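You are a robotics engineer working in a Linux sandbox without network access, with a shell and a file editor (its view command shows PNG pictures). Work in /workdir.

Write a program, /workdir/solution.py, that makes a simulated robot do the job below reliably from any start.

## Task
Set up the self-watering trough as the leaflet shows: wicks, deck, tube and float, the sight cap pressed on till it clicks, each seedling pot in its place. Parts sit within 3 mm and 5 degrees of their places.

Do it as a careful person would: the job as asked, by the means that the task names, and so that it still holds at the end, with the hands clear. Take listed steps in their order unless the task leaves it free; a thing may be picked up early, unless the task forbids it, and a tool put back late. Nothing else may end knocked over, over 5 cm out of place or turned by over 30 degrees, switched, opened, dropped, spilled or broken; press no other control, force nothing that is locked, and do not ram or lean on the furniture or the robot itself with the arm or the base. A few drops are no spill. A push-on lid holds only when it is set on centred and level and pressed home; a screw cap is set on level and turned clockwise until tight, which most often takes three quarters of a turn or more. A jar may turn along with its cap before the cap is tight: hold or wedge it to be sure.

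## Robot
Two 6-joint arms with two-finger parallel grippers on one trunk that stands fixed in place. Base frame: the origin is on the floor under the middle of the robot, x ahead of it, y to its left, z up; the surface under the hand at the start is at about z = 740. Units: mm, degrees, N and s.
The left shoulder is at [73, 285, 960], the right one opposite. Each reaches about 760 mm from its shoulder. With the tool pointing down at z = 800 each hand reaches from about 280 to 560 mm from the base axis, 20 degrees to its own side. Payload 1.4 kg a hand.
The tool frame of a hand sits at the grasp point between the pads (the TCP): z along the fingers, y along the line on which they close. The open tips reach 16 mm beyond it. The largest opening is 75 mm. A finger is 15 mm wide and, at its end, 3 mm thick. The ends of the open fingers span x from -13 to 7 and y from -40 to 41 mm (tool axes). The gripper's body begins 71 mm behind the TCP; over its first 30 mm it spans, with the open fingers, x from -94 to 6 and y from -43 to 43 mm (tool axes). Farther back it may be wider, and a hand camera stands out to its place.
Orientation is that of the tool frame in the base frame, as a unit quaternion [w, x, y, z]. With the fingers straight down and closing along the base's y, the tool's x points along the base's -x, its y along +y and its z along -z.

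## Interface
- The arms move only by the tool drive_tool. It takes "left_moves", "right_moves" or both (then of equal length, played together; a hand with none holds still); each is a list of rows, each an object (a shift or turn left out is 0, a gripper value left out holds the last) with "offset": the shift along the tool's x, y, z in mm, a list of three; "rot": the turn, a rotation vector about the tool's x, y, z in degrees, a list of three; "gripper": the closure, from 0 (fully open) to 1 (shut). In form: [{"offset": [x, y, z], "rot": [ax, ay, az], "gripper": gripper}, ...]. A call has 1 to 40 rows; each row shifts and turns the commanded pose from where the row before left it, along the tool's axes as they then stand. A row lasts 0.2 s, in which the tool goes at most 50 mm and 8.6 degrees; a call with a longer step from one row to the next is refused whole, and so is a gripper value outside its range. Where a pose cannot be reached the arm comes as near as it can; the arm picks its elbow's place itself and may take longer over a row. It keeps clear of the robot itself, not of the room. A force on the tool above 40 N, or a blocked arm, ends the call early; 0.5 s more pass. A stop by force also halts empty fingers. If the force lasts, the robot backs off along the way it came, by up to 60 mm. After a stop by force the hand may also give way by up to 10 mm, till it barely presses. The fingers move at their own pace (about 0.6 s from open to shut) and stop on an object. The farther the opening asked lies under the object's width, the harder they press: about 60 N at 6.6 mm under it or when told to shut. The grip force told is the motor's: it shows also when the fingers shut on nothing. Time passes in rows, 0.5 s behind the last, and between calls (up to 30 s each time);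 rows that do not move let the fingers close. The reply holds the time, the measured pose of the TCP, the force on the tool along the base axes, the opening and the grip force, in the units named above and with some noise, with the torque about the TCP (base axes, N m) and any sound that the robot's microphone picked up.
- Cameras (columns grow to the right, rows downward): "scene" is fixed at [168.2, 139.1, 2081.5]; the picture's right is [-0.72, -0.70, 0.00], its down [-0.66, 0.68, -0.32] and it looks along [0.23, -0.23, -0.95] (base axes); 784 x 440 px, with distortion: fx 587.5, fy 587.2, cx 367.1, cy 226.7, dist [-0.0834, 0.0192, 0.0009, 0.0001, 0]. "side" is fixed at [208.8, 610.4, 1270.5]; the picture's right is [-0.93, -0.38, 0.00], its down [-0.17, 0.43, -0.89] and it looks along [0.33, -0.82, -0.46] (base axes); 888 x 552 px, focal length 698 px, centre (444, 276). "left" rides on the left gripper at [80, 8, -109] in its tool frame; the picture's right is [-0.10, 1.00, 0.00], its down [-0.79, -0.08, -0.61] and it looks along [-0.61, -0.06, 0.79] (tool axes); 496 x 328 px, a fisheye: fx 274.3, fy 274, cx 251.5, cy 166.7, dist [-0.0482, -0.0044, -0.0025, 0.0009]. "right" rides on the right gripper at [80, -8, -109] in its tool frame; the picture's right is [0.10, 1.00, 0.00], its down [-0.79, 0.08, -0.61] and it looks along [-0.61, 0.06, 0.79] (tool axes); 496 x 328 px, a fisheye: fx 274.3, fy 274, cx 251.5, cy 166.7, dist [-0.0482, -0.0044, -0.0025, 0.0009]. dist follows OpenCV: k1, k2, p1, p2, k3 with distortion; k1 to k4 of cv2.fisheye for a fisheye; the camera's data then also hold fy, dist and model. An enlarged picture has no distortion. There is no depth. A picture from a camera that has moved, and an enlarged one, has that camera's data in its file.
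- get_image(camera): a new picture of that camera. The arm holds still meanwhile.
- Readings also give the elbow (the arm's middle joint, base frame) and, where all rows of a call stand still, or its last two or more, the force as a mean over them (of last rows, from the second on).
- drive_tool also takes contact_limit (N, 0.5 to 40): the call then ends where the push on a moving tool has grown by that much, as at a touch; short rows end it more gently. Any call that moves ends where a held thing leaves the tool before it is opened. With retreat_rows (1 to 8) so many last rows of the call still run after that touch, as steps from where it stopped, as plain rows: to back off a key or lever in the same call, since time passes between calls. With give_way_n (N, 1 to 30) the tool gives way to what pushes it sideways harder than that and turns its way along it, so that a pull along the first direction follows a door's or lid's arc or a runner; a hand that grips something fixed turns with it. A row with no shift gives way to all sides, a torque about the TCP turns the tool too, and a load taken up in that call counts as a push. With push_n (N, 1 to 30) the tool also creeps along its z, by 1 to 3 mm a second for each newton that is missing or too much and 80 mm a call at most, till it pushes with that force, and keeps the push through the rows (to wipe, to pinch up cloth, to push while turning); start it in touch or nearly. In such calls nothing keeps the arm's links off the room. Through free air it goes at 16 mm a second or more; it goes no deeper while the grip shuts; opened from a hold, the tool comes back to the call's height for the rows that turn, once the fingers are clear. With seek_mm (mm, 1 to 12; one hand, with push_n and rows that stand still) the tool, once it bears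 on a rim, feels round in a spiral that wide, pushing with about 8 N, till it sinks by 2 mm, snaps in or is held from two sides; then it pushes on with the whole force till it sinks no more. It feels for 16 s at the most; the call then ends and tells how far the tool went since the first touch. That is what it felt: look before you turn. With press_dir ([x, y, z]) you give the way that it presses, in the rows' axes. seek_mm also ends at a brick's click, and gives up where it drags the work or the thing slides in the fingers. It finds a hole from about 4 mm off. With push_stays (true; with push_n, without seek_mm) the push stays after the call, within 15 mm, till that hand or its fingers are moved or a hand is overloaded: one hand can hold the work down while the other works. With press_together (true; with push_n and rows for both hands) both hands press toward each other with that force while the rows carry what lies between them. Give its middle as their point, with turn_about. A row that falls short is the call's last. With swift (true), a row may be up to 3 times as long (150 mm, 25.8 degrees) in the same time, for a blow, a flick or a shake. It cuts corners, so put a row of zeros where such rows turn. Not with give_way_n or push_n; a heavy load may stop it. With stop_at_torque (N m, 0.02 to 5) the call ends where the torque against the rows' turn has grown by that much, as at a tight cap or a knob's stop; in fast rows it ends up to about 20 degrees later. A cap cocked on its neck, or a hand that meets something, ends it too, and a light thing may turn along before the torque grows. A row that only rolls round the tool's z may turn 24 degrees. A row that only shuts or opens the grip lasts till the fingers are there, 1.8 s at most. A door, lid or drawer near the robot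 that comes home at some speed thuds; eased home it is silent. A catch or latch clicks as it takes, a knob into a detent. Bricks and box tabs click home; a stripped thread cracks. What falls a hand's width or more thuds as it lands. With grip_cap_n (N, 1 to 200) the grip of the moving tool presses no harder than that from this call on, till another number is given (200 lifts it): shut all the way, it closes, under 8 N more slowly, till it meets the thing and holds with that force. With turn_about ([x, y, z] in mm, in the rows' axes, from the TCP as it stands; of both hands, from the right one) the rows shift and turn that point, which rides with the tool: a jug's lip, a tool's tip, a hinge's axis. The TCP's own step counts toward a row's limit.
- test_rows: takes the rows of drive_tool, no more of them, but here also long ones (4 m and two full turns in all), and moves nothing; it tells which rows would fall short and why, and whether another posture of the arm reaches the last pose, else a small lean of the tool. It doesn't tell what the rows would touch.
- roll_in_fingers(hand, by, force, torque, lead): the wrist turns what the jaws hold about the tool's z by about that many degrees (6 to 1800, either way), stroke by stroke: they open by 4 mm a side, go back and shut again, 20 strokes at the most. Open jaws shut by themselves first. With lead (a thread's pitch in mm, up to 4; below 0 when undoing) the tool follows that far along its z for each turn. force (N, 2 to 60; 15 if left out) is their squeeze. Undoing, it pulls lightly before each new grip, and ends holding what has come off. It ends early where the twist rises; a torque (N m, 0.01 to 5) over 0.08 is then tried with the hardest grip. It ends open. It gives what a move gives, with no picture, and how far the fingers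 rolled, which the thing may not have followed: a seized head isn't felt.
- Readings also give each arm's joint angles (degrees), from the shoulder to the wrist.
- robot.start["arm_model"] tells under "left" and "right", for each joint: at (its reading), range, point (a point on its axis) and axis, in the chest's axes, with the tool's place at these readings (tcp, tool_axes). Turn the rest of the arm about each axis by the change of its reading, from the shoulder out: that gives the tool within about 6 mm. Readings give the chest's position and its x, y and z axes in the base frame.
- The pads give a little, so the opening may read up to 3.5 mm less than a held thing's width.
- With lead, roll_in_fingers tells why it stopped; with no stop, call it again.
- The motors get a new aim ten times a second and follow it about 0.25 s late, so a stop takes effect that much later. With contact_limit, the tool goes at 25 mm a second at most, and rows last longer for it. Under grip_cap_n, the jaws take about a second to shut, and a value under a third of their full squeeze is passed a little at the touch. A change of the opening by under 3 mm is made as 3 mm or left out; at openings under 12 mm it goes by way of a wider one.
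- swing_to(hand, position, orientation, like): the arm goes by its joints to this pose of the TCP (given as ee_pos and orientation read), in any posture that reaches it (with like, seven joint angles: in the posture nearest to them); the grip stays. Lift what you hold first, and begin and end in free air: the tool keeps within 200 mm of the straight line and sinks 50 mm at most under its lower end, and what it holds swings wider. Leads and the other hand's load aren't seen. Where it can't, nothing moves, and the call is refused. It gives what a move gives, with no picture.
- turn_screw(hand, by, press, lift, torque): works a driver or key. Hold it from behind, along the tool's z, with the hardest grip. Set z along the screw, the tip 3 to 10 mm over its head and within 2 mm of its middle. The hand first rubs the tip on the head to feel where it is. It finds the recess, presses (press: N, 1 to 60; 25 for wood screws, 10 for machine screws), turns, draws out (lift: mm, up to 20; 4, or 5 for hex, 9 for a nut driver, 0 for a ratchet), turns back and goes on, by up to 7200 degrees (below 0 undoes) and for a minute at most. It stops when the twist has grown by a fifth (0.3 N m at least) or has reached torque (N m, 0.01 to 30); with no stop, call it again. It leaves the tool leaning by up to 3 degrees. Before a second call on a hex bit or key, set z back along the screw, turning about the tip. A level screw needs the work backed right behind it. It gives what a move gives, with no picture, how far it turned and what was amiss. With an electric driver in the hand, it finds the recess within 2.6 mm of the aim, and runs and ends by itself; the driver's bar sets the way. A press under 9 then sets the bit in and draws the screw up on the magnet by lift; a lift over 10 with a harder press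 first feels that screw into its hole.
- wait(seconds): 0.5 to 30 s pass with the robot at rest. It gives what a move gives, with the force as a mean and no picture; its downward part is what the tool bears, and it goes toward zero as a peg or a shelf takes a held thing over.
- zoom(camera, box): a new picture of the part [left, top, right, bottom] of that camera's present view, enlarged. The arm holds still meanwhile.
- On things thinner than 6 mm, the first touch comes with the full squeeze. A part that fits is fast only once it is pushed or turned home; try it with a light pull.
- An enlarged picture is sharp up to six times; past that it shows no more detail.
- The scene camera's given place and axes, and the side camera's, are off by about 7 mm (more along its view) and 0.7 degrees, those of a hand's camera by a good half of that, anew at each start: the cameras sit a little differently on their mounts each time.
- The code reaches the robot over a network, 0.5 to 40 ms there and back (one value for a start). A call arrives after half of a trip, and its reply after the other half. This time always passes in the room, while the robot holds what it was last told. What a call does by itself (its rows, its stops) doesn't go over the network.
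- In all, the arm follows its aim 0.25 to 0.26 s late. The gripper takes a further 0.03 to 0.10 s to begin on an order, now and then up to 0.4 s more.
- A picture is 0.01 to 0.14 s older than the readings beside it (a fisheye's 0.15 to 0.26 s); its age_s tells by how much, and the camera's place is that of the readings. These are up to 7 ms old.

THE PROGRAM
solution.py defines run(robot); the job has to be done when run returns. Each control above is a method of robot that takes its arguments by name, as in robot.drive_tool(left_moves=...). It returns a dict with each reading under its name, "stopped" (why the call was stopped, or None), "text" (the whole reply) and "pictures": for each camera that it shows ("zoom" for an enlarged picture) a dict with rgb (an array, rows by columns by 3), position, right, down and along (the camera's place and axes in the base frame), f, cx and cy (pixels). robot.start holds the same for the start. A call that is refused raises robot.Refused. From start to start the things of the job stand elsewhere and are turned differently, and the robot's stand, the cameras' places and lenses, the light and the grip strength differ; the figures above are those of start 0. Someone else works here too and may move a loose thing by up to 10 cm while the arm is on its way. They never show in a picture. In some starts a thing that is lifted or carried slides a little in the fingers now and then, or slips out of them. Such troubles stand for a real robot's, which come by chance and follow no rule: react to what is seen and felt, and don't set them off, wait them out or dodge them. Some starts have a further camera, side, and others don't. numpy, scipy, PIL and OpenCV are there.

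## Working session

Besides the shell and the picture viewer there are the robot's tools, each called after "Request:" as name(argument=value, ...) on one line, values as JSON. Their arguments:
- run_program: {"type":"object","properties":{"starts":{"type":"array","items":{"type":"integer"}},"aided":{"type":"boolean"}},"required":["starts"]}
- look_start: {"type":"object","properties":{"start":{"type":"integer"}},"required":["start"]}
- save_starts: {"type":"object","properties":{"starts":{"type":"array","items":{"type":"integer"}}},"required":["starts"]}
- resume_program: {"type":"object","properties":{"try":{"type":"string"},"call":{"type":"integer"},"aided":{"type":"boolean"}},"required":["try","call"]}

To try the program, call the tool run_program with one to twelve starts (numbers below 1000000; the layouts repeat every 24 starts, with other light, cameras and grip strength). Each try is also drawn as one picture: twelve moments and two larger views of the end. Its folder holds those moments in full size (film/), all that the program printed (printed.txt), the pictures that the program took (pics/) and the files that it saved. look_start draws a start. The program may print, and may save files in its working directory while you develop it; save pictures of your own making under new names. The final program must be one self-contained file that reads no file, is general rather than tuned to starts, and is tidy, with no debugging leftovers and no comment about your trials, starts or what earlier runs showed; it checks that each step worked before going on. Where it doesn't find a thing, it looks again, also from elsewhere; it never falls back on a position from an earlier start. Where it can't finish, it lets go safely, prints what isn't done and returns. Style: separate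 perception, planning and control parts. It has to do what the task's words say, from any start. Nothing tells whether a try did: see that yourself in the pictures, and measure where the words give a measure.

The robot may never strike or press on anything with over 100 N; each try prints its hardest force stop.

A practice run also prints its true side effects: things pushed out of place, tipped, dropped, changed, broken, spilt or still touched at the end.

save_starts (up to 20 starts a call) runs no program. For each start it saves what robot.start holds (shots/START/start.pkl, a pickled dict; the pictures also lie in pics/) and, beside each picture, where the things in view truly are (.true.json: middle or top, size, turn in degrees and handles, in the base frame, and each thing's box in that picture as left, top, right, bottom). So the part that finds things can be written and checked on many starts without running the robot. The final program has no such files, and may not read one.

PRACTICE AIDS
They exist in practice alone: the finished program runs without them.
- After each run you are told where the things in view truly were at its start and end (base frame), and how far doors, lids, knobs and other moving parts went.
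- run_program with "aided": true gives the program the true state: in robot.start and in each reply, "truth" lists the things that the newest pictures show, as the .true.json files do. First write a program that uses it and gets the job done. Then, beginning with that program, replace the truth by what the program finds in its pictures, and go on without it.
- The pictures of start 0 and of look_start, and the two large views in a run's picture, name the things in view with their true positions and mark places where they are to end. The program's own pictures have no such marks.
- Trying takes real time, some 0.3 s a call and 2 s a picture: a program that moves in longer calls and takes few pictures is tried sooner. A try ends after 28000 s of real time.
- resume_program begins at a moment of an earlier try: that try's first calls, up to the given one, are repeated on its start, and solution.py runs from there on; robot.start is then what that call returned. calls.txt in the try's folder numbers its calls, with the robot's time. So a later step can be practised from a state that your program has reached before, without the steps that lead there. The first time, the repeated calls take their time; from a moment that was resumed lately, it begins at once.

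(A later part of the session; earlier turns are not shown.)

Request:
run_program(starts=[702054,201672,210386,5187,10760,331834])

```text
start 702054: the program ran to its end; ended at 483 s after 345 calls; force stops 0; side effects: none; picture: runs/044_start702054/film.png
truly, at the start (base frame, mm): watering trough middle [666.0, 240.0, 771.0], turned 103.0 degrees; clay wick middle [387.0, 462.0, 758.0], turned 103.0 degrees; clay wick middle [406.0, 417.0, 758.0], turned 111.0 degrees; clay wick middle [443.0, 173.0, 758.0], turned 122.0 degrees; pot deck middle [590.0, 607.0, 754.0], turned -140.0 degrees; level tube middle [466.0, 45.0, 775.0], turned 31.0 degrees; level float middle [471.0, 289.0, 789.0], turned -86.0 degrees; pink seedling pot middle [547.0, 237.0, 787.0], turned -89.0 degrees; yellow seedling pot middle [659.0, 7.0, 787.0], turned -138.0 degrees; blue seedling pot middle [389.0, 207.0, 787.0], turned -79.0 degrees; sight cap middle [538.0, 127.0, 755.0], turned -5.0 degrees; parts block middle [468.0, 331.0, 748.0], turned -86.0 degrees; valve wheel middle [448.0, -165.0, 753.0], turned -90.0 degrees; filter screen middle [538.0, -115.0, 757.0], turned -90.0 degrees; pressure gauge middle [458.0, -250.0, 755.0], turned -65.0 degrees; filter bowl middle [633.0, -130.0, 767.0], turned -90.0 degrees
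truly, at the end (base frame, mm): watering trough middle [666.0, 240.0, 771.0], turned 103.0 degrees; clay wick middle [675.0, 201.0, 766.0], turned 81.0 degrees; clay wick middle [657.0, 279.0, 766.0], turned 81.0 degrees; clay wick middle [688.0, 146.0, 766.0], turned 172.0 degrees; pot deck middle [666.0, 240.0, 804.0], turned 104.0 degrees; level tube middle [644.0, 336.0, 783.0], turned 58.0 degrees; level float middle [644.0, 336.0, 792.0], turned -84.0 degrees; pink seedling pot middle [689.0, 145.0, 812.0], turned -49.0 degrees; yellow seedling pot middle [676.0, 200.0, 812.0], turned -157.0 degrees; blue seedling pot middle [658.0, 279.0, 812.0], turned -45.0 degrees; sight cap middle [644.0, 336.0, 835.0], turned 167.0 degrees
Trouble: the blue pot may have been moved
The trough is set up.

start 201672: the program ran to its end; ended at 455 s after 334 calls; force stops 0; side effects: none; picture: runs/044_start201672/film.png
truly, at the start (base frame, mm): watering trough middle [565.0, -209.0, 771.0], turned 99.0 degrees; clay wick middle [480.0, -399.0, 758.0], turned 22.0 degrees; clay wick middle [291.0, -140.0, 758.0], turned -75.0 degrees; clay wick middle [305.0, -390.0, 758.0], turned 104.0 degrees; pot deck middle [433.0, 70.0, 754.0], turned -140.0 degrees; level tube middle [456.0, -248.0, 775.0], turned -76.0 degrees; level float middle [358.0, -213.0, 789.0], turned -90.0 degrees; pink seedling pot middle [286.0, -218.0, 787.0], turned -53.0 degrees; yellow seedling pot middle [540.0, -454.0, 787.0], turned -31.0 degrees; blue seedling pot middle [455.0, -121.0, 787.0], turned -169.0 degrees; sight cap middle [434.0, -324.0, 755.0], turned -20.0 degrees; parts block middle [358.0, -170.0, 748.0], turned -90.0 degrees; filter screen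 middle [438.0, -615.0, 757.0], turned -90.0 degrees; valve wheel middle [348.0, -665.0, 753.0], turned -90.0 degrees; address label middle [463.0, 340.0, 815.0], turned -90.0 degrees; filter bowl middle [533.0, -630.0, 767.0], turned -90.0 degrees
truly, at the end (base frame, mm): watering trough middle [565.0, -209.0, 771.0], turned 99.0 degrees; clay wick middle [580.0, -306.0, 766.0], turned 32.0 degrees; clay wick middle [559.0, -170.0, 766.0], turned -105.0 degrees; clay wick middle [572.0, -248.0, 766.0], turned 144.0 degrees; pot deck middle [564.0, -209.0, 804.0], turned 99.0 degrees; level tube middle [550.0, -112.0, 783.0], turned -66.0 degrees; level float middle [549.0, -112.0, 792.0], turned -91.0 degrees; pink seedling pot middle [579.0, -306.0, 812.0], turned -162.0 degrees; yellow seedling pot middle [570.0, -248.0, 812.0], turned -51.0 degrees; blue seedling pot middle [559.0, -168.0, 812.0], turned -130.0 degrees; sight cap middle [550.0, -112.0, 835.0], turned -124.0 degrees; plant carton back bottom flap middle [332.0, 570.0, 751.0], turned to 0.0 degrees (shut 90.0, open 0.0); plant carton right bottom flap middle [336.0, 535.0, 744.0], turned to -0.0 degrees (shut 90.0, open 0.0); valve wheel middle [348.0, -665.0, 753.0], turned -90.0 degrees; plant carton front bottom flap middle [332.0, 720.0, 742.0], turned to 0.0 degrees (shut 90.0, open 0.0); pressure gauge middle [358.0, -750.0, 755.0], turned -65.0 degrees
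truly, parts that move: plant carton back bottom flap turns from 90 (shut) to 0 (open) degrees: 0 at the start, 0 to 0 on the way, 0 at the end; plant carton right bottom flap turns from 90 (shut) to 0 (open) degrees: -0 at the start, -0 to -0 on the way, -0 at the end; plant carton front bottom flap turns from 90 (shut) to 0 (open) degrees: 0 at the start, 0 to 0 on the way, 0 at the end; plant carton left bottom flap turns from 90 (shut) to 0 (open) degrees: 0 at the start, 0 to 0 on the way, 0 at the end
Trouble: the trough isn't where it was
The trough is set up.

start 210386: the program ran to its end; ended at 611 s after 430 calls; force stops 0; side effects: none; picture: runs/044_start210386/film.png
truly, at the start (base frame, mm): watering trough middle [622.0, -163.0, 771.0], turned 82.0 degrees; clay wick middle [383.0, -256.0, 758.0], turned -21.0 degrees; clay wick middle [524.0, 191.0, 758.0], turned -82.0 degrees; clay wick middle [465.0, -14.0, 758.0], turned -134.0 degrees; pot deck middle [559.0, 102.0, 754.0], turned -7.0 degrees; level tube middle [454.0, -383.0, 775.0], turned 130.0 degrees; level float middle [363.0, -127.0, 789.0], turned -110.0 degrees; pink seedling pot middle [458.0, -299.0, 787.0], turned 131.0 degrees; yellow seedling pot middle [613.0, -428.0, 787.0], turned 59.0 degrees; blue seedling pot middle [503.0, -97.0, 787.0], turned -47.0 degrees; sight cap middle [509.0, -186.0, 755.0], turned 5.0 degrees; parts block middle [378.0, -86.0, 748.0], turned -110.0 degrees; filter screen middle [488.0, -565.0, 757.0], turned -90.0 degrees; address label middle [513.0, 390.0, 815.0], turned -90.0 degrees
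truly, at the end (base frame, mm): watering trough middle [622.0, -163.0, 771.0], turned 82.0 degrees; clay wick middle [608.0, -259.0, 766.0], turned -31.0 degrees; clay wick middle [627.0, -123.0, 766.0], turned -142.0 degrees; clay wick middle [616.0, -202.0, 766.0], turned -174.0 degrees; pot deck middle [622.0, -163.0, 804.0], turned 82.0 degrees; level tube middle [636.0, -66.0, 783.0], turned 179.0 degrees; level float middle [635.0, -66.0, 792.0], turned -123.0 degrees; pink seedling pot middle [609.0, -261.0, 812.0], turned -175.0 degrees; yellow seedling pot middle [617.0, -204.0, 812.0], turned 119.0 degrees; blue seedling pot middle [627.0, -124.0, 812.0], turned -17.0 degrees; sight cap middle [636.0, -66.0, 835.0], turned -8.0 degrees; valve wheel middle [398.0, -615.0, 753.0], turned -90.0 degrees; plant carton back bottom flap middle [382.0, 620.0, 751.0], turned to 0.0 degrees (shut 90.0, open 0.0); plant carton right bottom flap middle [386.0, 585.0, 744.0], turned to -0.0 degrees (shut 90.0, open 0.0); pressure gauge middle [408.0, -700.0, 755.0], turned -65.0 degrees
truly, parts that move: plant carton back bottom flap turns from 90 (shut) to 0 (open) degrees: 0 at the start, 0 to 0 on the way, 0 at the end; plant carton right bottom flap turns from 90 (shut) to 0 (open) degrees: -0 at the start, -0 to -0 on the way, -0 at the end; plant carton right wall turns from 90 (shut) to 0 (open) degrees: 2 at the start, 2 to 2 on the way, 2 at the end; plant carton right top flap turns from 90 (shut) to 0 (open) degrees: -0 at the start, -0 to -0 on the way, -0 at the end
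Trouble: the sight cap isn't where it was
Trouble: the sight cap doesn't go in
The trough is set up.

start 5187: the program ran to its end; ended at 479 s after 333 calls; force stops 0; side effects: none; picture: runs/044_start5187/film.png
truly, at the start (base frame, mm): watering trough middle [536.0, -190.0, 771.0], turned -88.0 degrees; clay wick middle [386.0, -249.0, 758.0], turned -36.0 degrees; clay wick middle [439.0, -251.0, 758.0], turned -81.0 degrees; clay wick middle [422.0, -218.0, 758.0], turned -65.0 degrees; pot deck middle [559.0, 136.0, 754.0], turned 141.0 degrees; level tube middle [266.0, -261.0, 775.0], turned 39.0 degrees; level float middle [334.0, -137.0, 789.0], turned -82.0 degrees; pink seedling pot middle [502.0, -426.0, 787.0], turned -95.0 degrees; yellow seedling pot middle [419.0, -472.0, 787.0], turned 170.0 degrees; blue seedling pot middle [388.0, -312.0, 787.0], turned -120.0 degrees; sight cap middle [419.0, -150.0, 755.0], turned 22.0 degrees; parts block middle [329.0, -94.0, 748.0], turned -82.0 degrees; filter screen middle [438.0, -565.0, 757.0], turned -90.0 degrees; valve wheel middle [348.0, -615.0, 753.0], turned -90.0 degrees
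truly, at the end (base frame, mm): watering trough middle [536.0, -190.0, 771.0], turned -88.0 degrees; clay wick middle [532.0, -92.0, 766.0], turned -77.0 degrees; clay wick middle [534.0, -150.0, 766.0], turned -81.0 degrees; clay wick middle [537.0, -230.0, 766.0], turned -66.0 degrees; pot deck middle [535.0, -189.0, 804.0], turned -88.0 degrees; level tube middle [540.0, -287.0, 783.0], turned 29.0 degrees; level float middle [539.0, -286.0, 792.0], turned -107.0 degrees; pink seedling pot middle [532.0, -91.0, 812.0], turned -15.0 degrees; yellow seedling pot middle [535.0, -148.0, 812.0], turned -109.0 degrees; blue seedling pot middle [537.0, -228.0, 812.0], turned -59.0 degrees; sight cap middle [540.0, -287.0, 835.0], turned 128.0 degrees; valve wheel middle [348.0, -615.0, 753.0], turned -90.0 degrees; plant carton back bottom flap middle [332.0, 620.0, 751.0], turned to 0.0 degrees (shut 90.0, open 0.0); plant carton right bottom flap middle [336.0, 585.0, 744.0], turned to -0.0 degrees (shut 90.0, open 0.0); pressure gauge middle [358.0, -700.0, 755.0], turned -65.0 degrees; filter screen middle [438.0, -565.0, 757.0], turned -90.0 degrees
truly, parts that move: plant carton back bottom flap turns from 90 (shut) to 0 (open) degrees: 0 at the start, 0 to 0 on the way, 0 at the end; plant carton right bottom flap turns from 90 (shut) to 0 (open) degrees: -0 at the start, -0 to -0 on the way, -0 at the end; plant carton front bottom flap turns from 90 (shut) to 0 (open) degrees: 0 at the start, 0 to 0 on the way, 0 at the end; plant carton back wall turns from 90 (shut) to 0 (open) degrees: 178 at the start, 178 to 178 on the way, 178 at the end
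The trough is set up.

start 10760: the program ran to its end; ended at 512 s after 343 calls; force stops 0; side effects: none; picture: runs/044_start10760/film.png
truly, at the start (base frame, mm): watering trough middle [655.0, -66.0, 771.0], turned -83.0 degrees; clay wick middle [533.0, -176.0, 758.0], turned 1.0 degrees; clay wick middle [569.0, -94.0, 758.0], turned -131.0 degrees; clay wick middle [539.0, 110.0, 758.0], turned -37.0 degrees; pot deck middle [564.0, 192.0, 754.0], turned -6.0 degrees; level tube middle [570.0, -155.0, 775.0], turned -91.0 degrees; level float middle [451.0, -108.0, 789.0], turned -92.0 degrees; pink seedling pot middle [500.0, -375.0, 787.0], turned -45.0 degrees; yellow seedling pot middle [518.0, -273.0, 787.0], turned 25.0 degrees; blue seedling pot middle [393.0, -332.0, 787.0], turned -22.0 degrees; sight cap middle [432.0, -224.0, 755.0], turned 86.0 degrees; valve wheel middle [448.0, -565.0, 753.0], turned -90.0 degrees; parts block middle [452.0, -65.0, 748.0], turned -92.0 degrees; pressure gauge middle [458.0, -650.0, 755.0], turned -65.0 degrees; filter screen middle [538.0, -515.0, 757.0], turned -90.0 degrees; filter bowl middle [633.0, -530.0, 767.0], turned -90.0 degrees
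truly, at the end (base frame, mm): watering trough middle [655.0, -66.0, 771.0], turned -83.0 degrees; clay wick middle [650.0, -27.0, 766.0], turned -4.0 degrees; clay wick middle [643.0, 31.0, 766.0], turned -97.0 degrees; clay wick middle [661.0, -106.0, 766.0], turned -70.0 degrees; pot deck middle [655.0, -65.0, 804.0], turned -83.0 degrees; level tube middle [669.0, -163.0, 783.0], turned -98.0 degrees; level float middle [668.0, -164.0, 792.0], turned -110.0 degrees; pink seedling pot middle [642.0, 32.0, 812.0], turned -5.0 degrees; yellow seedling pot middle [649.0, -25.0, 812.0], turned 85.0 degrees; blue seedling pot middle [659.0, -105.0, 812.0], turned -2.0 degrees; sight cap middle [669.0, -163.0, 835.0], turned -171.0 degrees; valve wheel middle [448.0, -565.0, 753.0], turned -90.0 degrees; pressure gauge middle [458.0, -650.0, 755.0], turned -65.0 degrees
The trough is set up.

start 331834: the program ran to its end; ended at 558 s after 360 calls; force stops 0; side effects: none; picture: runs/044_start331834/film.png
truly, at the start (base frame, mm): watering trough middle [622.0, -101.0, 771.0], turned 120.0 degrees; clay wick middle [656.0, 110.0, 758.0], turned -166.0 degrees; clay wick middle [390.0, -123.0, 758.0], turned 3.0 degrees; clay wick middle [369.0, -294.0, 758.0], turned -87.0 degrees; pot deck middle [539.0, 251.0, 754.0], turned -173.0 degrees; level tube middle [498.0, 92.0, 775.0], turned -72.0 degrees; level float middle [467.0, -161.0, 789.0], turned -80.0 degrees; pink seedling pot middle [456.0, -295.0, 787.0], turned -76.0 degrees; yellow seedling pot middle [452.0, -457.0, 787.0], turned -145.0 degrees; blue seedling pot middle [537.0, -339.0, 787.0], turned 37.0 degrees; sight cap middle [712.0, -318.0, 755.0], turned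 -94.0 degrees; parts block middle [459.0, -118.0, 748.0], turned -80.0 degrees; address label middle [563.0, 440.0, 815.0], turned -90.0 degrees; plant carton right bottom flap middle [436.0, 635.0, 744.0], turned to -0.0 degrees (shut 90.0, open 0.0); label feeder middle [589.0, 440.0, 777.0], turned -90.0 degrees; plant carton back bottom flap middle [432.0, 670.0, 751.0], turned to 0.0 degrees (shut 90.0, open 0.0)
truly, at the end (base frame, mm): watering trough middle [622.0, -101.0, 771.0], turned 120.0 degrees; clay wick middle [670.0, -187.0, 766.0], turned 177.0 degrees; clay wick middle [601.0, -67.0, 766.0], turned -9.0 degrees; clay wick middle [641.0, -136.0, 766.0], turned -57.0 degrees; pot deck middle [621.0, -102.0, 804.0], turned 119.0 degrees; level tube middle [574.0, -15.0, 783.0], turned -79.0 degrees; level float middle [573.0, -15.0, 792.0], turned -70.0 degrees; pink seedling pot middle [669.0, -189.0, 812.0], turned -16.0 degrees; yellow seedling pot middle [641.0, -137.0, 812.0], turned -154.0 degrees; blue seedling pot middle [601.0, -68.0, 812.0], turned 57.0 degrees; sight cap middle [574.0, -15.0, 835.0], turned 176.0 degrees; valve wheel middle [448.0, -565.0, 753.0], turned -90.0 degrees; plant carton right bottom flap middle [436.0, 635.0, 744.0], turned to -0.0 degrees (shut 90.0, open 0.0); plant carton back bottom flap middle [432.0, 670.0, 751.0], turned to 0.0 degrees (shut 90.0, open 0.0)
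truly, parts that move: plant carton right bottom flap turns from 90 (shut) to 0 (open) degrees: -0 at the start, -0 to -0 on the way, -0 at the end; plant carton back bottom flap turns from 90 (shut) to 0 (open) degrees: 0 at the start, 0 to 0 on the way, 0 at the end; plant carton right wall turns from 90 (shut) to 0 (open) degrees: 2 at the start, 2 to 2 on the way, 2 at the end
The trough is set up.
```

```bash
cd /workdir; for d in runs/044_*; do echo == $d; grep "!!\|STOP\|SHORT\|END" $d/out.txt | cut -c1-170 | head -20; done; grep -n "" runs/044_start210386/out.txt | grep -n -i "cap" | cut -c1-200 | tail -70
```

```text
== runs/044_start10760
!! The trough is set up.
END 343 935 s, cpu 76 MB 494
== runs/044_start201672
!! Trouble: the trough isn't where it was
!! The trough is set up.
END 334 887 s, cpu 82 MB 495
== runs/044_start210386
!! Trouble: the sight cap isn't where it was
!! Trouble: the sight cap doesn't go in
!! The trough is set up.
END 430 1288 s, cpu 101 MB 495
== runs/044_start331834
!! The trough is set up.
END 360 1080 s, cpu 92 MB 495
== runs/044_start5187
!! The trough is set up.
END 333 906 s, cpu 81 MB 490
== runs/044_start702054
!! Trouble: the blue pot may have been moved
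!! The trough is set up.
END 345 951 s, cpu 79 MB 496
12:12:  m2 c22 sight cap/loose True n153 found 0.95 score 0.63 sur 1 d [ 0.54 -1.06 -1.25] lean 0.9 at [ 489. -187.  754.]
81:81:  m27 c71 sight cap/loose True n157 found 0.89 score 0.55 sur 7 d [-3.35  2.39  1.61] lean 2.0 at [ 487. -189.  756.]
263:263:approach [c224 660s] sight cap right az 7 tilt 13 at [ 512. -185.  765.] -> az -30 tilt 15 at [ 379. -375.  765.] stop
265:265:  m92 c226 sight cap/loose True n149 found 0.86 score 0.54 sur 5 d [ 0.52 -2.63 -2.65] lean 1.9 at [ 487. -189.  756.]
270:270:take [c226 673s] sight cap right az 6 tilt 13 at [ 513. -186.  764.] w 26.5 play 7.0
271:271:  m96 c228 sight cap/loose False n147 found 0.03 score 0.07 sur 0 d [ 0.39 -0.7   0.12] lean 0.1 at [ 487. -189.  756.]
272:272:!! Trouble: the sight cap isn't where it was
276:276:approach [c238 715s] sight cap right az -6 tilt -1 at [ 457. -184.  765.] -> az -30 tilt -0 at [ 376. -402.  765.] stop
278:278:  m97 c240 sight cap/loose True n153 found 0.83 score 0.56 sur 1 d [-2.16 -0.01  0.35] lean 1.8 at [ 429. -180.  755.]
283:283:take [c240 741s] sight cap right az -6 tilt -2 at [ 458. -184.  765.] w 26.5 play 7.0
284:284:  m101 c242 sight cap/loose True n153 found 0.90 score 0.63 sur 2 d [-0.87 -0.47  0.29] lean 0.7 at [ 429. -181.  756.]
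287:287:  m102 c247 sight cap/loose True n149 found 0.86 score 0.63 sur 1 d [-1.95 -0.94  0.28] lean 0.5 at [ 429. -181.  756.]
293:293:  m103 c253 sight cap/held True n145 found 0.94 score 0.71 sur 1 d [-1.04  0.54  0.13] lean 0.2 at [ 350. -386.  786.]
299:299:approach [c258 778s] sight cap right az -30 tilt -30 at [ 380. -404.  764.] -> az 40 tilt 60 at [632. -72. 843.] seat
301:301:  m104 c260 sight cap/loose True n116 found 0.90 score 0.57 sur 6 d [-5.77 -6.09  3.13] lean 2.5 at [ 349. -392.  756.]
303:303:take [c260 782s] sight cap right az -30 tilt -27 at [ 378. -407.  765.] w 26.5 play 7.0
304:304:  m106 c262 sight cap/loose True n126 found 0.94 score 0.64 sur 1 d [-1.73 -0.51  1.01] lean 0.6 at [ 349. -391.  757.]
307:307:  m107 c266 sight cap/loose True n122 found 0.95 score 0.66 sur 0 d [-0.93  0.43  0.38] lean 0.2 at [ 349. -391.  757.]
313:313:  m108 c270 sight cap/held True n146 found 0.97 score 0.74 sur 3 d [-1.34 -1.27 -0.46] lean 2.4 at [638. -67. 846.]
319:319:  m111 c274 sight cap/held True n132 found 0.97 score 0.77 sur 1 d [0.13 0.12 0.11] lean 0.3 at [639. -64. 836.]
325:325:  m113 c279 sight cap/held True n124 found 0.94 score 0.73 sur 1 d [ 0.22  0.17 -0.  ] lean 0.4 at [644. -64. 823.]
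330:330:  m115 c281 sight cap/held True n124 found 0.92 score 0.72 sur 0 d [0.05 0.09 0.01] lean 0.3 at [643. -63. 823.]
336:336:  m116 c285 sight cap/held True n81 found 0.95 score 0.79 sur 1 d [0.32 0.4  0.23] lean 1.0 at [644. -62. 817.]
341:341:  m118 c288 sight cap/held True n124 found 0.97 score 0.75 sur 0 d [0.06 0.11 0.  ] lean 0.2 at [643. -63. 822.]
346:346:  m120 c292 sight cap/held True n109 found 0.95 score 0.75 sur 1 d [0.32 0.29 0.05] lean 0.6 at [643. -62. 820.]
352:352:  m121 c296 sight cap/held True n84 found 0.95 score 0.80 sur 0 d [0.27 0.32 0.16] lean 0.7 at [645. -62. 817.]
357:357:  m123 c299 sight cap/held True n110 found 0.95 score 0.74 sur 0 d [0.38 0.34 0.04] lean 0.7 at [641. -63. 821.]
362:362:  m125 c301 sight cap/held True n126 found 0.95 score 0.74 sur 0 d [-0.02  0.02 -0.  ] lean 0.1 at [642. -63. 823.]
368:368:  m126 c305 sight cap/held True n82 found 0.95 score 0.81 sur 0 d [0.18 0.21 0.22] lean 0.3 at [644. -61. 816.]
373:373:  m128 c308 sight cap/held True n121 found 0.95 score 0.77 sur 0 d [0.   0.08 0.12] lean 0.2 at [646. -61. 821.]
378:378:  m130 c312 sight cap/held True n118 found 0.97 score 0.79 sur 0 d [-0.01  0.03  0.11] lean 0.2 at [646. -59. 825.]
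384:384:  m131 c316 sight cap/held True n85 found 0.95 score 0.81 sur 1 d [0.17 0.11 0.28] lean 0.0 at [645. -62. 816.]
386:386:!! Trouble: the sight cap doesn't go in
391:391:  m132 c329 sight cap/held True n144 found 0.97 score 0.82 sur 2 d [-0.15 -0.1   0.21] lean 0.4 at [639. -64. 839.]
397:397:  m135 c332 sight cap/held True n144 found 0.97 score 0.81 sur 0 d [0.05 0.06 0.04] lean 0.0 at [641. -63. 839.]
403:403:  m137 c335 sight cap/held True n124 found 0.97 score 0.79 sur 0 d [ 0.11  0.1  -0.04] lean 0.1 at [644. -62. 824.]
408:408:  m139 c339 sight cap/held True n126 found 0.94 score 0.78 sur 0 d [0.05 0.04 0.02] lean 0.1 at [642. -61. 821.]
414:414:  m140 c343 sight cap/held True n81 found 0.95 score 0.78 sur 0 d [0.1  0.1  0.03] lean 0.2 at [639. -63. 809.]
420:420:  m141 c345 sight cap/held True n89 found 0.94 score 0.78 sur 0 d [0.04 0.03 0.09] lean 0.0 at [640. -63. 810.]
426:426:  m143 c349 sight cap/seated True n87 found 0.89 score 0.63 sur 1 d [ 0.32 -0.65  0.46] lean 0.4 at [640. -64. 810.]
427:427:   sits c349 -> True sight cap rel [ 0.4  -0.57  0.27] off 0.69 lean 0.3
532:532:  m183 c429 sight cap/seated True n103 found 0.79 score 0.49 sur 5 d [-0.42  0.16  0.79] lean 0.0 at [639. -65. 811.]
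533:533:   sits c429 -> True sight cap rel [ 0.13 -0.49  0.76] off 0.51 lean 0.3
```

```bash
cd /workdir && sed -n 308,428p runs/044_start210386/out.txt | cut -c1-190
```

```text
    settle 0 left [-0.28 -0.42  0.44] 0.1 F [-0.9  1.1 -0.3]
    settle 0 left [-0.28 -0.42  0.44] 0.1 F [-0.9  1.1 -0.3]
   take c268 -> None gap 26.0 slip [-1.58  0.    0.43  0.   -0.08 -0.01]
CHECKPOINT 268 advance
    settle 0 left [ 1.    0.55 -1.68] 0.3 F [0.1 0.  0.4]
  m108 c270 sight cap/held True n146 found 0.97 score 0.74 sur 3 d [-1.34 -1.27 -0.46] lean 2.4 at [638. -67. 846.]
insert [c270 809s] az 39 tilt 65 at [633. -71. 878.] drop 0 gap 26.0
  m109 c271 deck/seated True n44 found 0.98 score 0.80 sur 1 d [2.04 2.63 0.98] lean 0.3 at [ 627. -162.  790.]
    settle 2 left [ 0.91 -0.04  0.7 ] 0.1 F [-0.5 -0.4  0.4]
  m- c274 deck/seated None
  m110 c274 tube/seated True n41 found 0.93 score 0.62 sur 0 d [ 1.23 -0.06  1.06] lean 0.2 at [640. -64. 748.]
  m111 c274 sight cap/held True n132 found 0.97 score 0.77 sur 1 d [0.13 0.12 0.11] lean 0.3 at [639. -64. 836.]
   look_in c274 -> None rel [-0.81  0.19 26.27] off 0.83 lean 0.4
   lower c275 -> True to 20 w0 rel [-0.14  0.15 18.58] off 0.24 lean 0.1 F [-0.3 -0.7 -0.2]
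    settle 3 left [-0.72 -0.79 -0.95] 0.1 F [ 1.1 -0.3  0.4]
  m- c279 deck/seated None
  m112 c279 tube/seated True n41 found 0.88 score 0.68 sur 0 d [0.1  2.01 0.87] lean 0.1 at [640. -64. 748.]
  m113 c279 sight cap/held True n124 found 0.94 score 0.73 sur 1 d [ 0.22  0.17 -0.  ] lean 0.4 at [644. -64. 823.]
   look_in c279 -> None rel [ 3.67  0.46 13.06] off 3.70 lean 15.1
    settle 1 left [-0.4  -0.06 -0.28] 0.2 F [ 0.1 -0.7 -0.3]
  m- c281 deck/seated None
  m114 c281 tube/seated True n42 found 0.90 score 0.66 sur 1 d [-0.08  0.63  0.21] lean 0.2 at [640. -64. 748.]
  m115 c281 sight cap/held True n124 found 0.92 score 0.72 sur 0 d [0.05 0.09 0.01] lean 0.3 at [643. -63. 823.]
   look_in c281 -> None rel [ 3.38  0.99 13.05] off 3.51 lean 15.0
   bear c283 -> None load [-0.54 -0.45 -0.  ] miss [ 1.38 -0.46  0.58] turn [ 0.12 -0.25 -0.11] F [0.9 1.6 1.2]
   bear c284 -> None load [-0.23 -0.19 -3.  ] miss [3.34 2.53 6.53] turn [-0.18 -1.09 -0.62] F [ 0.1 -0.6  5.6]
  m- c285 deck/seated None
  m- c285 tube/seated None
  m116 c285 sight cap/held True n81 found 0.95 score 0.79 sur 1 d [0.32 0.4  0.23] lean 1.0 at [644. -62. 817.]
   look_in c285 -> None rel [3.54 1.97 7.45] off 4.05 lean 1.3
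    settle 1 left [0.73 0.18 0.58] 0.3 F [-1.9 -0.7 -0.6]
  m- c288 deck/seated None
  m117 c288 tube/seated True n39 found 0.90 score 0.67 sur 1 d [0.41 1.91 0.26] lean 0.2 at [640. -64. 748.]
  m118 c288 sight cap/held True n124 found 0.97 score 0.75 sur 0 d [0.06 0.11 0.  ] lean 0.2 at [643. -63. 822.]
   look_in c288 -> None rel [ 3.14  0.86 12.28] off 3.25 lean 15.2
    settle 3 left [0.67 0.32 1.62] 0.5 F [ 0.8 -0.2 -0.2]
  m- c292 deck/seated None
  m119 c292 tube/seated True n26 found 1.00 score 0.70 sur 1 d [0.86 1.02 1.25] lean 0.1 at [640. -64. 747.]
  m120 c292 sight cap/held True n109 found 0.95 score 0.75 sur 1 d [0.32 0.29 0.05] lean 0.6 at [643. -62. 820.]
   look_in c292 -> None rel [ 2.7   1.65 10.21] off 3.16 lean 15.5
   bear c294 -> None load [-0.54 -0.45 -0.  ] miss [1.86 0.43 1.24] turn [-0.01 -0.22 -0.16] F [4.5 1.1 0.1]
   bear c295 -> None load [-0.23 -0.19 -3.  ] miss [4.35 2.38 6.39] turn [-0.27 -0.96 -0.36] F [ 0.  -1.   5.2]
  m- c296 deck/seated None
  m- c296 tube/seated None
  m121 c296 sight cap/held True n84 found 0.95 score 0.80 sur 0 d [0.27 0.32 0.16] lean 0.7 at [645. -62. 817.]
   look_in c296 -> None rel [4.52 1.84 7.2 ] off 4.88 lean 1.0
    settle 1 left [0.35 0.06 0.83] 0.5 F [-3.6 -0.7  0.3]
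  m- c299 deck/seated None
  m122 c299 tube/seated True n34 found 1.00 score 0.73 sur 0 d [0.48 1.07 0.35] lean 0.2 at [640. -64. 747.]
  m123 c299 sight cap/held True n110 found 0.95 score 0.74 sur 0 d [0.38 0.34 0.04] lean 0.7 at [641. -63. 821.]
   look_in c299 -> None rel [ 1.06  0.23 11.98] off 1.07 lean 15.2
    settle 1 left [-0.3  -0.23 -0.88] 0.4 F [ 3.   0.6 -0.1]
  m- c301 deck/seated None
  m124 c301 tube/seated True n41 found 0.98 score 0.71 sur 1 d [0.7  1.15 0.54] lean 0.2 at [640. -63. 747.]
  m125 c301 sight cap/held True n126 found 0.95 score 0.74 sur 0 d [-0.02  0.02 -0.  ] lean 0.1 at [642. -63. 823.]
   look_in c301 -> None rel [ 2.11  0.47 13.37] off 2.14 lean 15.0
   bear c303 -> None load [-0.54 -0.45 -0.  ] miss [-0.31 -0.84 -0.29] turn [ 0.1   0.25 -0.16] F [0.6 0.9 0.6]
   bear c304 -> None load [-0.23 -0.19 -3.  ] miss [3.94 3.01 6.04] turn [-0.34 -0.82 -0.44] F [-0.5 -0.2  4.3]
  m- c305 deck/seated None
  m- c305 tube/seated None
  m126 c305 sight cap/held True n82 found 0.95 score 0.81 sur 0 d [0.18 0.21 0.22] lean 0.3 at [644. -61. 816.]
   look_in c305 -> None rel [3.86 2.32 6.86] off 4.50 lean 0.9
    settle 1 left [-0.21  0.29 -0.39] 0.2 F [-3.8 -1.4  0.2]
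  m- c308 deck/seated None
  m127 c308 tube/seated True n38 found 0.89 score 0.66 sur 2 d [0.32 0.78 1.31] lean 0.5 at [640. -63. 747.]
  m128 c308 sight cap/held True n121 found 0.95 score 0.77 sur 0 d [0.   0.08 0.12] lean 0.2 at [646. -61. 821.]
   look_in c308 -> None rel [ 5.13  2.52 12.05] off 5.68 lean 14.9
    settle 3 left [-0.42 -0.04 -2.25] 0.1 F [-1.  -0.5 -0.8]
  m- c312 deck/seated None
  m129 c312 tube/seated True n53 found 1.00 score 0.74 sur 0 d [-0.59 -0.01 -0.76] lean 0.2 at [640. -63. 747.]
  m130 c312 sight cap/held True n118 found 0.97 score 0.79 sur 0 d [-0.01  0.03  0.11] lean 0.2 at [646. -59. 825.]
   look_in c312 -> None rel [ 5.98  3.94 15.97] off 7.12 lean 14.8
   bear c314 -> None load [-0.54 -0.45 -0.  ] miss [5.19 2.29 9.62] turn [ 0.46 -1.47 -0.4 ] F [1.2 0.1 2.1]
   bear c315 -> None load [-0.23 -0.19 -3.  ] miss [4.11 2.43 5.63] turn [-0.04 -1.32 -0.61] F [-0.6 -0.1  4.1]
  m- c316 deck/seated None
  m- c316 tube/seated None
  m131 c316 sight cap/held True n85 found 0.95 score 0.81 sur 1 d [0.17 0.11 0.28] lean 0.0 at [645. -62. 816.]
   look_in c316 -> None rel [4.27 1.46 6.74] off 4.49 lean 1.6
!! Trouble: the sight cap doesn't go in
CHECKPOINT 317 advance
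survey [c318 991s] 
   survey c327 -> None []
    settle 0 left [1.64 0.87 5.77] 0.5 F [-0.6 -0.3  0.4]
  m132 c329 sight cap/held True n144 found 0.97 score 0.82 sur 2 d [-0.15 -0.1   0.21] lean 0.4 at [639. -64. 839.]
insert [c329 1018s] az 38 tilt 66 at [634. -69. 870.] drop 0 gap 26.0
  m133 c330 deck/seated True n50 found 1.00 score 0.82 sur 2 d [ 0.86  0.71 -0.56] lean 0.4 at [ 628. -161.  790.]
    settle 1 left [-0.65  0.45 -1.46] 0.3 F [-0.3  0.9 -0.2]
  m- c332 deck/seated None
  m134 c332 tube/seated True n48 found 0.88 score 0.65 sur 0 d [ 0.31 -1.   -0.01] lean 0.1 at [640. -64. 747.]
  m135 c332 sight cap/held True n144 found 0.97 score 0.81 sur 0 d [0.05 0.06 0.04] lean 0.0 at [641. -63. 839.]
   look_in c332 -> None rel [ 1.15  0.74 29.23] off 1.27 lean 0.2
   lower c333 -> True to 20 w0 rel [-0.17  1.75 20.17] off 1.76 lean 0.0 F [1.3 0.5 0.3]
    settle 1 left [-0.35 -0.49 -0.78] 0.3 F [-2.5 -0.9  0.5]
  m- c335 deck/seated None
  m136 c335 tube/seated True n45 found 0.93 score 0.70 sur 0 d [-0.51  0.95 -0.35] lean 0.1 at [640. -63. 747.]
  m137 c335 sight cap/held True n124 found 0.97 score 0.79 sur 0 d [ 0.11  0.1  -0.04] lean 0.1 at [644. -62. 824.]
   look_in c335 -> None rel [ 3.85  1.53 14.18] off 4.10 lean 14.8
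    settle 3 left [ 0.61 -0.24  0.82] 0.2 F [-0.1  0.3 -0.7]
  m- c339 deck/seated None
  m138 c339 tube/seated True n47 found 0.94 score 0.71 sur 0 d [ 0.34 -0.28  0.29] lean 0.0 at [640. -63. 747.]
  m139 c339 sight cap/held True n126 found 0.94 score 0.78 sur 0 d [0.05 0.04 0.02] lean 0.1 at [642. -61. 821.]
   look_in c339 -> None rel [ 1.85  2.2  11.86] off 2.85 lean 15.0
   bear c341 -> None load [-0.54 -0.45 -0.  ] miss [ 1.33 -1.05  0.04] turn [ 0.08 -0.08 -0.12] F [0.7 1.7 0.5]
   bear c342 -> None load [-0.23 -0.19 -3.  ] miss [-0.38  1.23 -1.46] turn [-0.17  0.32  0.12] F [ 1.  -0.1  4.9]
  m- c343 deck/seated None
  m- c343 tube/seated None
  m140 c343 sight cap/held True n81 found 0.95 score 0.78 sur 0 d [0.1  0.1  0.03] lean 0.2 at [639. -63. 809.]
   look_in c343 -> None rel [-0.74  0.57 -0.56] off 0.93 lean 0.2
   TEXT 344 ['heard: snap']
   bear c344 -> None load [0. 0. 0.] miss [-1.05  0.5   2.42] turn [-0.17  0.07 -0.2 ] F [-1.1 -1.2  1.3]
  m- c345 deck/seated None
  m- c345 tube/seated None
  m141 c345 sight cap/held True n89 found 0.94 score 0.78 sur 0 d [0.04 0.03 0.09] lean 0.0 at [640. -63. 810.]
   look_in c345 -> None rel [-0.56  0.57  0.61] off 0.80 lean 0.1
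release [c345 1075s] F [-1.1 -1.2  1.3]
    settle 0 left [-1.07 -0.07  0.78] 0.3 F [-0.6 -1.5 -0.1]
  m142 c349 deck/seated True n48 found 0.98 score 0.83 sur 0 d [-0.52  0.85  0.08] lean 0.0 at [ 627. -161.  790.]
  m- c349 tube/seated None
  m143 c349 sight cap/seated True n87 found 0.89 score 0.63 sur 1 d [ 0.32 -0.65  0.46] lean 0.4 at [640. -64. 810.]
   sits c349 -> True sight cap rel [ 0.4  -0.57  0.27] off 0.69 lean 0.3
CHECKPOINT 349 advance
```

```bash
cd /workdir && cat src/h_hand.py; grep -n -B6 -A3 "Trouble" runs/044_start201672/out.txt | cut -c1-190 | head -40
```

```text
# ======================================================================================
# Control: one hand
# ======================================================================================

ROW_UNITS = np.array([1, 1, 1, DEG, DEG, DEG])


class Lead:
    """Learns by how much each joint must be led: by an offset, and by its friction in the way that it turns."""

    FRICTION = np.array([0.1, 0.43, 0.15, 0.15, 0.2, 0.15])
    SCATTER = np.array([0.09, 0.14, 0.25, 0.22, 0.1, 0.1])

    def __init__(self):
        self.state = np.c_[np.zeros(6), self.FRICTION]
        self.P = np.zeros((6, 2, 2))
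        self.doubt(0.4, 0.3)

    def doubt(self, offset, friction=0.0):
        self.P[:, 0, 0] += offset ** 2
        self.P[:, 1, 1] += (friction * self.FRICTION) ** 2

    def angles(self, ways):
        return self.state[:, 0] + ways * self.state[:, 1]

    def learn(self, ways, short, travel):
        """Takes in by how much the joints fell short after turning these ways (from -1 to 1)."""
        short = np.clip(short, -2.5, 2.5)
        self.doubt(0.025 + 0.008 * travel + np.abs(short).max() ** 2 / 6, min(0.02 + 0.005 * travel, 0.2))
        A = np.c_[np.ones(6), ways]
        spread = np.einsum("jab,jb->ja", self.P, A)
        gain = spread / ((spread * A).sum(1) + self.SCATTER ** 2)[:, None]
        self.state += gain * short[:, None]
        self.state[:, 0] = np.clip(self.state[:, 0], -3, 3)
        self.state[:, 1] = np.clip(self.state[:, 1], 0.3 * self.FRICTION, 3 * self.FRICTION)
        self.P -= gain[:, :, None] * spread[:, None]


class Hand:
    """Drives one arm to true poses, keeping track of the pose that its motors aim at."""

    def __init__(self, robot, side, belief):
        self.robot, self.side = robot, side
        self.model = Arm(robot.start["arm_model"][side], np.array(robot.start["chest position"]))
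        self.reply = robot.start
        self.tool = ToolNode(belief, self.model, *self._readings())
        self.camera = Camera(robot, side, belief, self.tool)
        self.aim, self.lead, self.load = self.tool.told, Lead(), np.zeros(3)
        self.held = self.held_gap = None
        self.clicked = False         # a click was heard while it moved
        self.registered = False      # its camera has seen a known thing
        self.parked = np.array([80 * np.sign(self.model.base[1]), -5, 95, 75, 0, 0])

    def _readings(self):
        w, x, y, z = self.reply[self.side + "_orientation"]
        told = frame(Rotation.from_quat([x, y, z, w]).as_matrix(), self.reply[self.side + "_ee_pos"])
        return told, self.model.angles(self.reply[self.side + "_joint angles"])

    @property
    def arm(self):
        """The arm as it truly stands; `model` is the arm as the readings have it."""
        return self.model.adjusted(self.tool.shift, self.tool.error)

    @property
    def pose(self):
        return self.tool.pose

    @property
    def joints(self):
        return self.tool.q + self.tool.error

    def outline(self):
        """The arm as a line of points."""
        pose, points, _ = self.arm.chain(self.joints)
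        return np.vstack([points[:5], pose[:3, 3]])

    @property
    def gap(self):
        return self.reply[self.side + "_finger_gap"]

    def send(self, aims, gap=None, **options):
        """Leads the motors' aim through the poses, in rows that are rounded as the robot rounds them.

        Tells whether the calls ran to their end.
        """
        rows = []
        for aim in aims:
            start, d = self.aim, twist_between(self.aim, aim)
            n = int(max(np.linalg.norm(d[:3]) / 48, np.linalg.norm(d[3:]) / (8 * DEG))) + 1
            for i in range(1, n + 1):
                row = np.round(twist_between(self.aim, blend(start, aim, i / n)) / ROW_UNITS, 1)
                rows.append({"offset": row[:3].tolist(), "rot": row[3:].tolist()})
                self.aim = twisted(self.aim, row * ROW_UNITS)
        if gap is not None:
            rows[0]["gripper"] = float(np.clip(1 - gap / FULL_GAP, 0, 1))
        for i in range(0, len(rows), 40):
            self.reply = self.robot.drive_tool(**{self.side + "_moves": rows[i:i + 40]}, **options)
            self.tool.moved(*self._readings())
            self.clicked |= bool(re.search(r"heard:.*(snap|click)", self.reply["text"]))
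            if self.reply["stopped"]:
                self.aim, self.lead = self.tool.told, Lead()
                return False
        return True

    def drive(self, path, gap=None, touching=False, **options):
        """Follows joint angles, a set a row, as the motors are to read them; tells whether the arm got near the end."""
        q, self.load = np.vstack([self.model.solve(self.tool.told)[0], path]), np.zeros(3)
        rows = np.r_[1:len(q), len(q) - 1]
        ways = np.clip((q[np.minimum(rows + 2, len(q) - 1)] - q[np.maximum(rows - 3, 0)]) / 0.2, -1, 1)
        if not self.send(self.model.pose(q[rows] + self.lead.angles(ways)), gap, **options):
            return False
        if touching:
            return True
        if np.linalg.norm(twist_between(self.model.pose(q[-1]), self.tool.told)[:3]) > 25:
            self.aim, self.lead = self.tool.told, Lead()
            return False
        self.lead.learn(ways[-1], q[-1] - self.model.solve(self.tool.told)[0], np.abs(q[-1] - q[0]).max())
        return True

    def follow(self, joint_path, step=35, gap=None):
        """Travels along true joint angles at `step` mm a row."""
        q = np.vstack([self.joints, joint_path])
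        moves = np.linalg.norm(np.diff(self.model.pose(q)[:, :3, 3], axis=0), axis=1)
        along = np.r_[0, np.cumsum(np.maximum(moves / step, np.abs(np.diff(q, axis=0)).max(1) / 6.5) + 1e-6)]
        at = np.linspace(0, along[-1], int(along[-1]) + 2)[1:]
        return self.drive(np.array([np.interp(at, along, column) for column in q.T]).T - self.tool.error, gap)

    def go(self, *poses, step=12, **options):
        """Moves in straight lines through true poses nearby at `step` mm a row."""
        path = [self.tool.told]
        for start, goal in ((path[-1], self.tool.told_for(pose)) for pose in poses):
            d = twist_between(start, goal)
            n = int(max(np.linalg.norm(d[:3]) / step, np.linalg.norm(d[3:]) / (4 * DEG))) + 1
            path += [blend(start, goal, i / n) for i in range(1, n + 1)]
        return self.drive(self.model.solve(np.array(path[1:]))[0], **options)

    def settle(self, pose, within=1.0, tries=3, point=(0, 0, 0)):
        """Goes to the pose and corrects until a point of the tool is centred; its height counts less."""
        for _ in range(tries):
            miss = (apply(pose, point) - apply(self.pose, point)) * (1, 1, 0.4)
            askew = np.linalg.norm(twist_between(self.pose, pose)[3:])
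            if np.linalg.norm(miss) < within and askew < max(within, 0.8) * DEG:
                break
            if not self.go(pose):
                return False
        return True

    def bear(self, stages, point):
        """Passes through stages (true pose, force), leading the soft joints so that a tool's point exerts the force."""
        path, pose, force = [], self.pose, self.load
        for next_pose, next_force in stages:
            d = twist_between(pose, next_pose)
            shift, turn, push = (np.linalg.norm(v) for v in (d[:3], d[3:], next_force - force))
            n = int(max(shift / 2, turn / (1.5 * DEG), push / 2.1, 2)) + 1
            for s in np.arange(1, n + 1) / n:
                T = blend(pose, next_pose, s)
                f = T[:3, :3].T @ (force + s * (next_force - force))
                q = self.model.solve(self.tool.told_for(T))[0]
                torques = self.model.jacobian(q + self.tool.error).T @ np.r_[f, np.cross(point, f)] / DEG
                path.append(q + torques / Arm.STIFFNESS)
            pose, force = next_pose, next_force
        self.load = force * self.drive(np.array(path), touching=True)

    def open(self, gap):
        self.send([self.aim], gap)

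    def close(self, force):
        self.send([self.aim], 0, grip_cap_n=force)
335-   take c275 -> None gap 48.6 slip [ -0.57  -0.    -0.85   0.08  -0.17 -49.72]
336-CHECKPOINT 275 advance
337-    settle 0 left [0.06 1.37 4.25] 0.7 F [-1.1 -0.4 -1.4]
338-  m117 c277 pink pot/held True n130 found 0.68 score 0.37 sur 2 d [-0.74  1.66  0.12] lean 0.7 at [ 579. -302.  800.]
339-insert [c277 744s] az -60 tilt 21 at [ 580. -302.  853.] drop 1 gap 48.6
340-  m118 c278 deck/seated False 
341:!! Trouble: the trough isn't where it was
342-CHECKPOINT 278 advance
343-survey [c279 756s] 
344-   survey c283 -> None []
```

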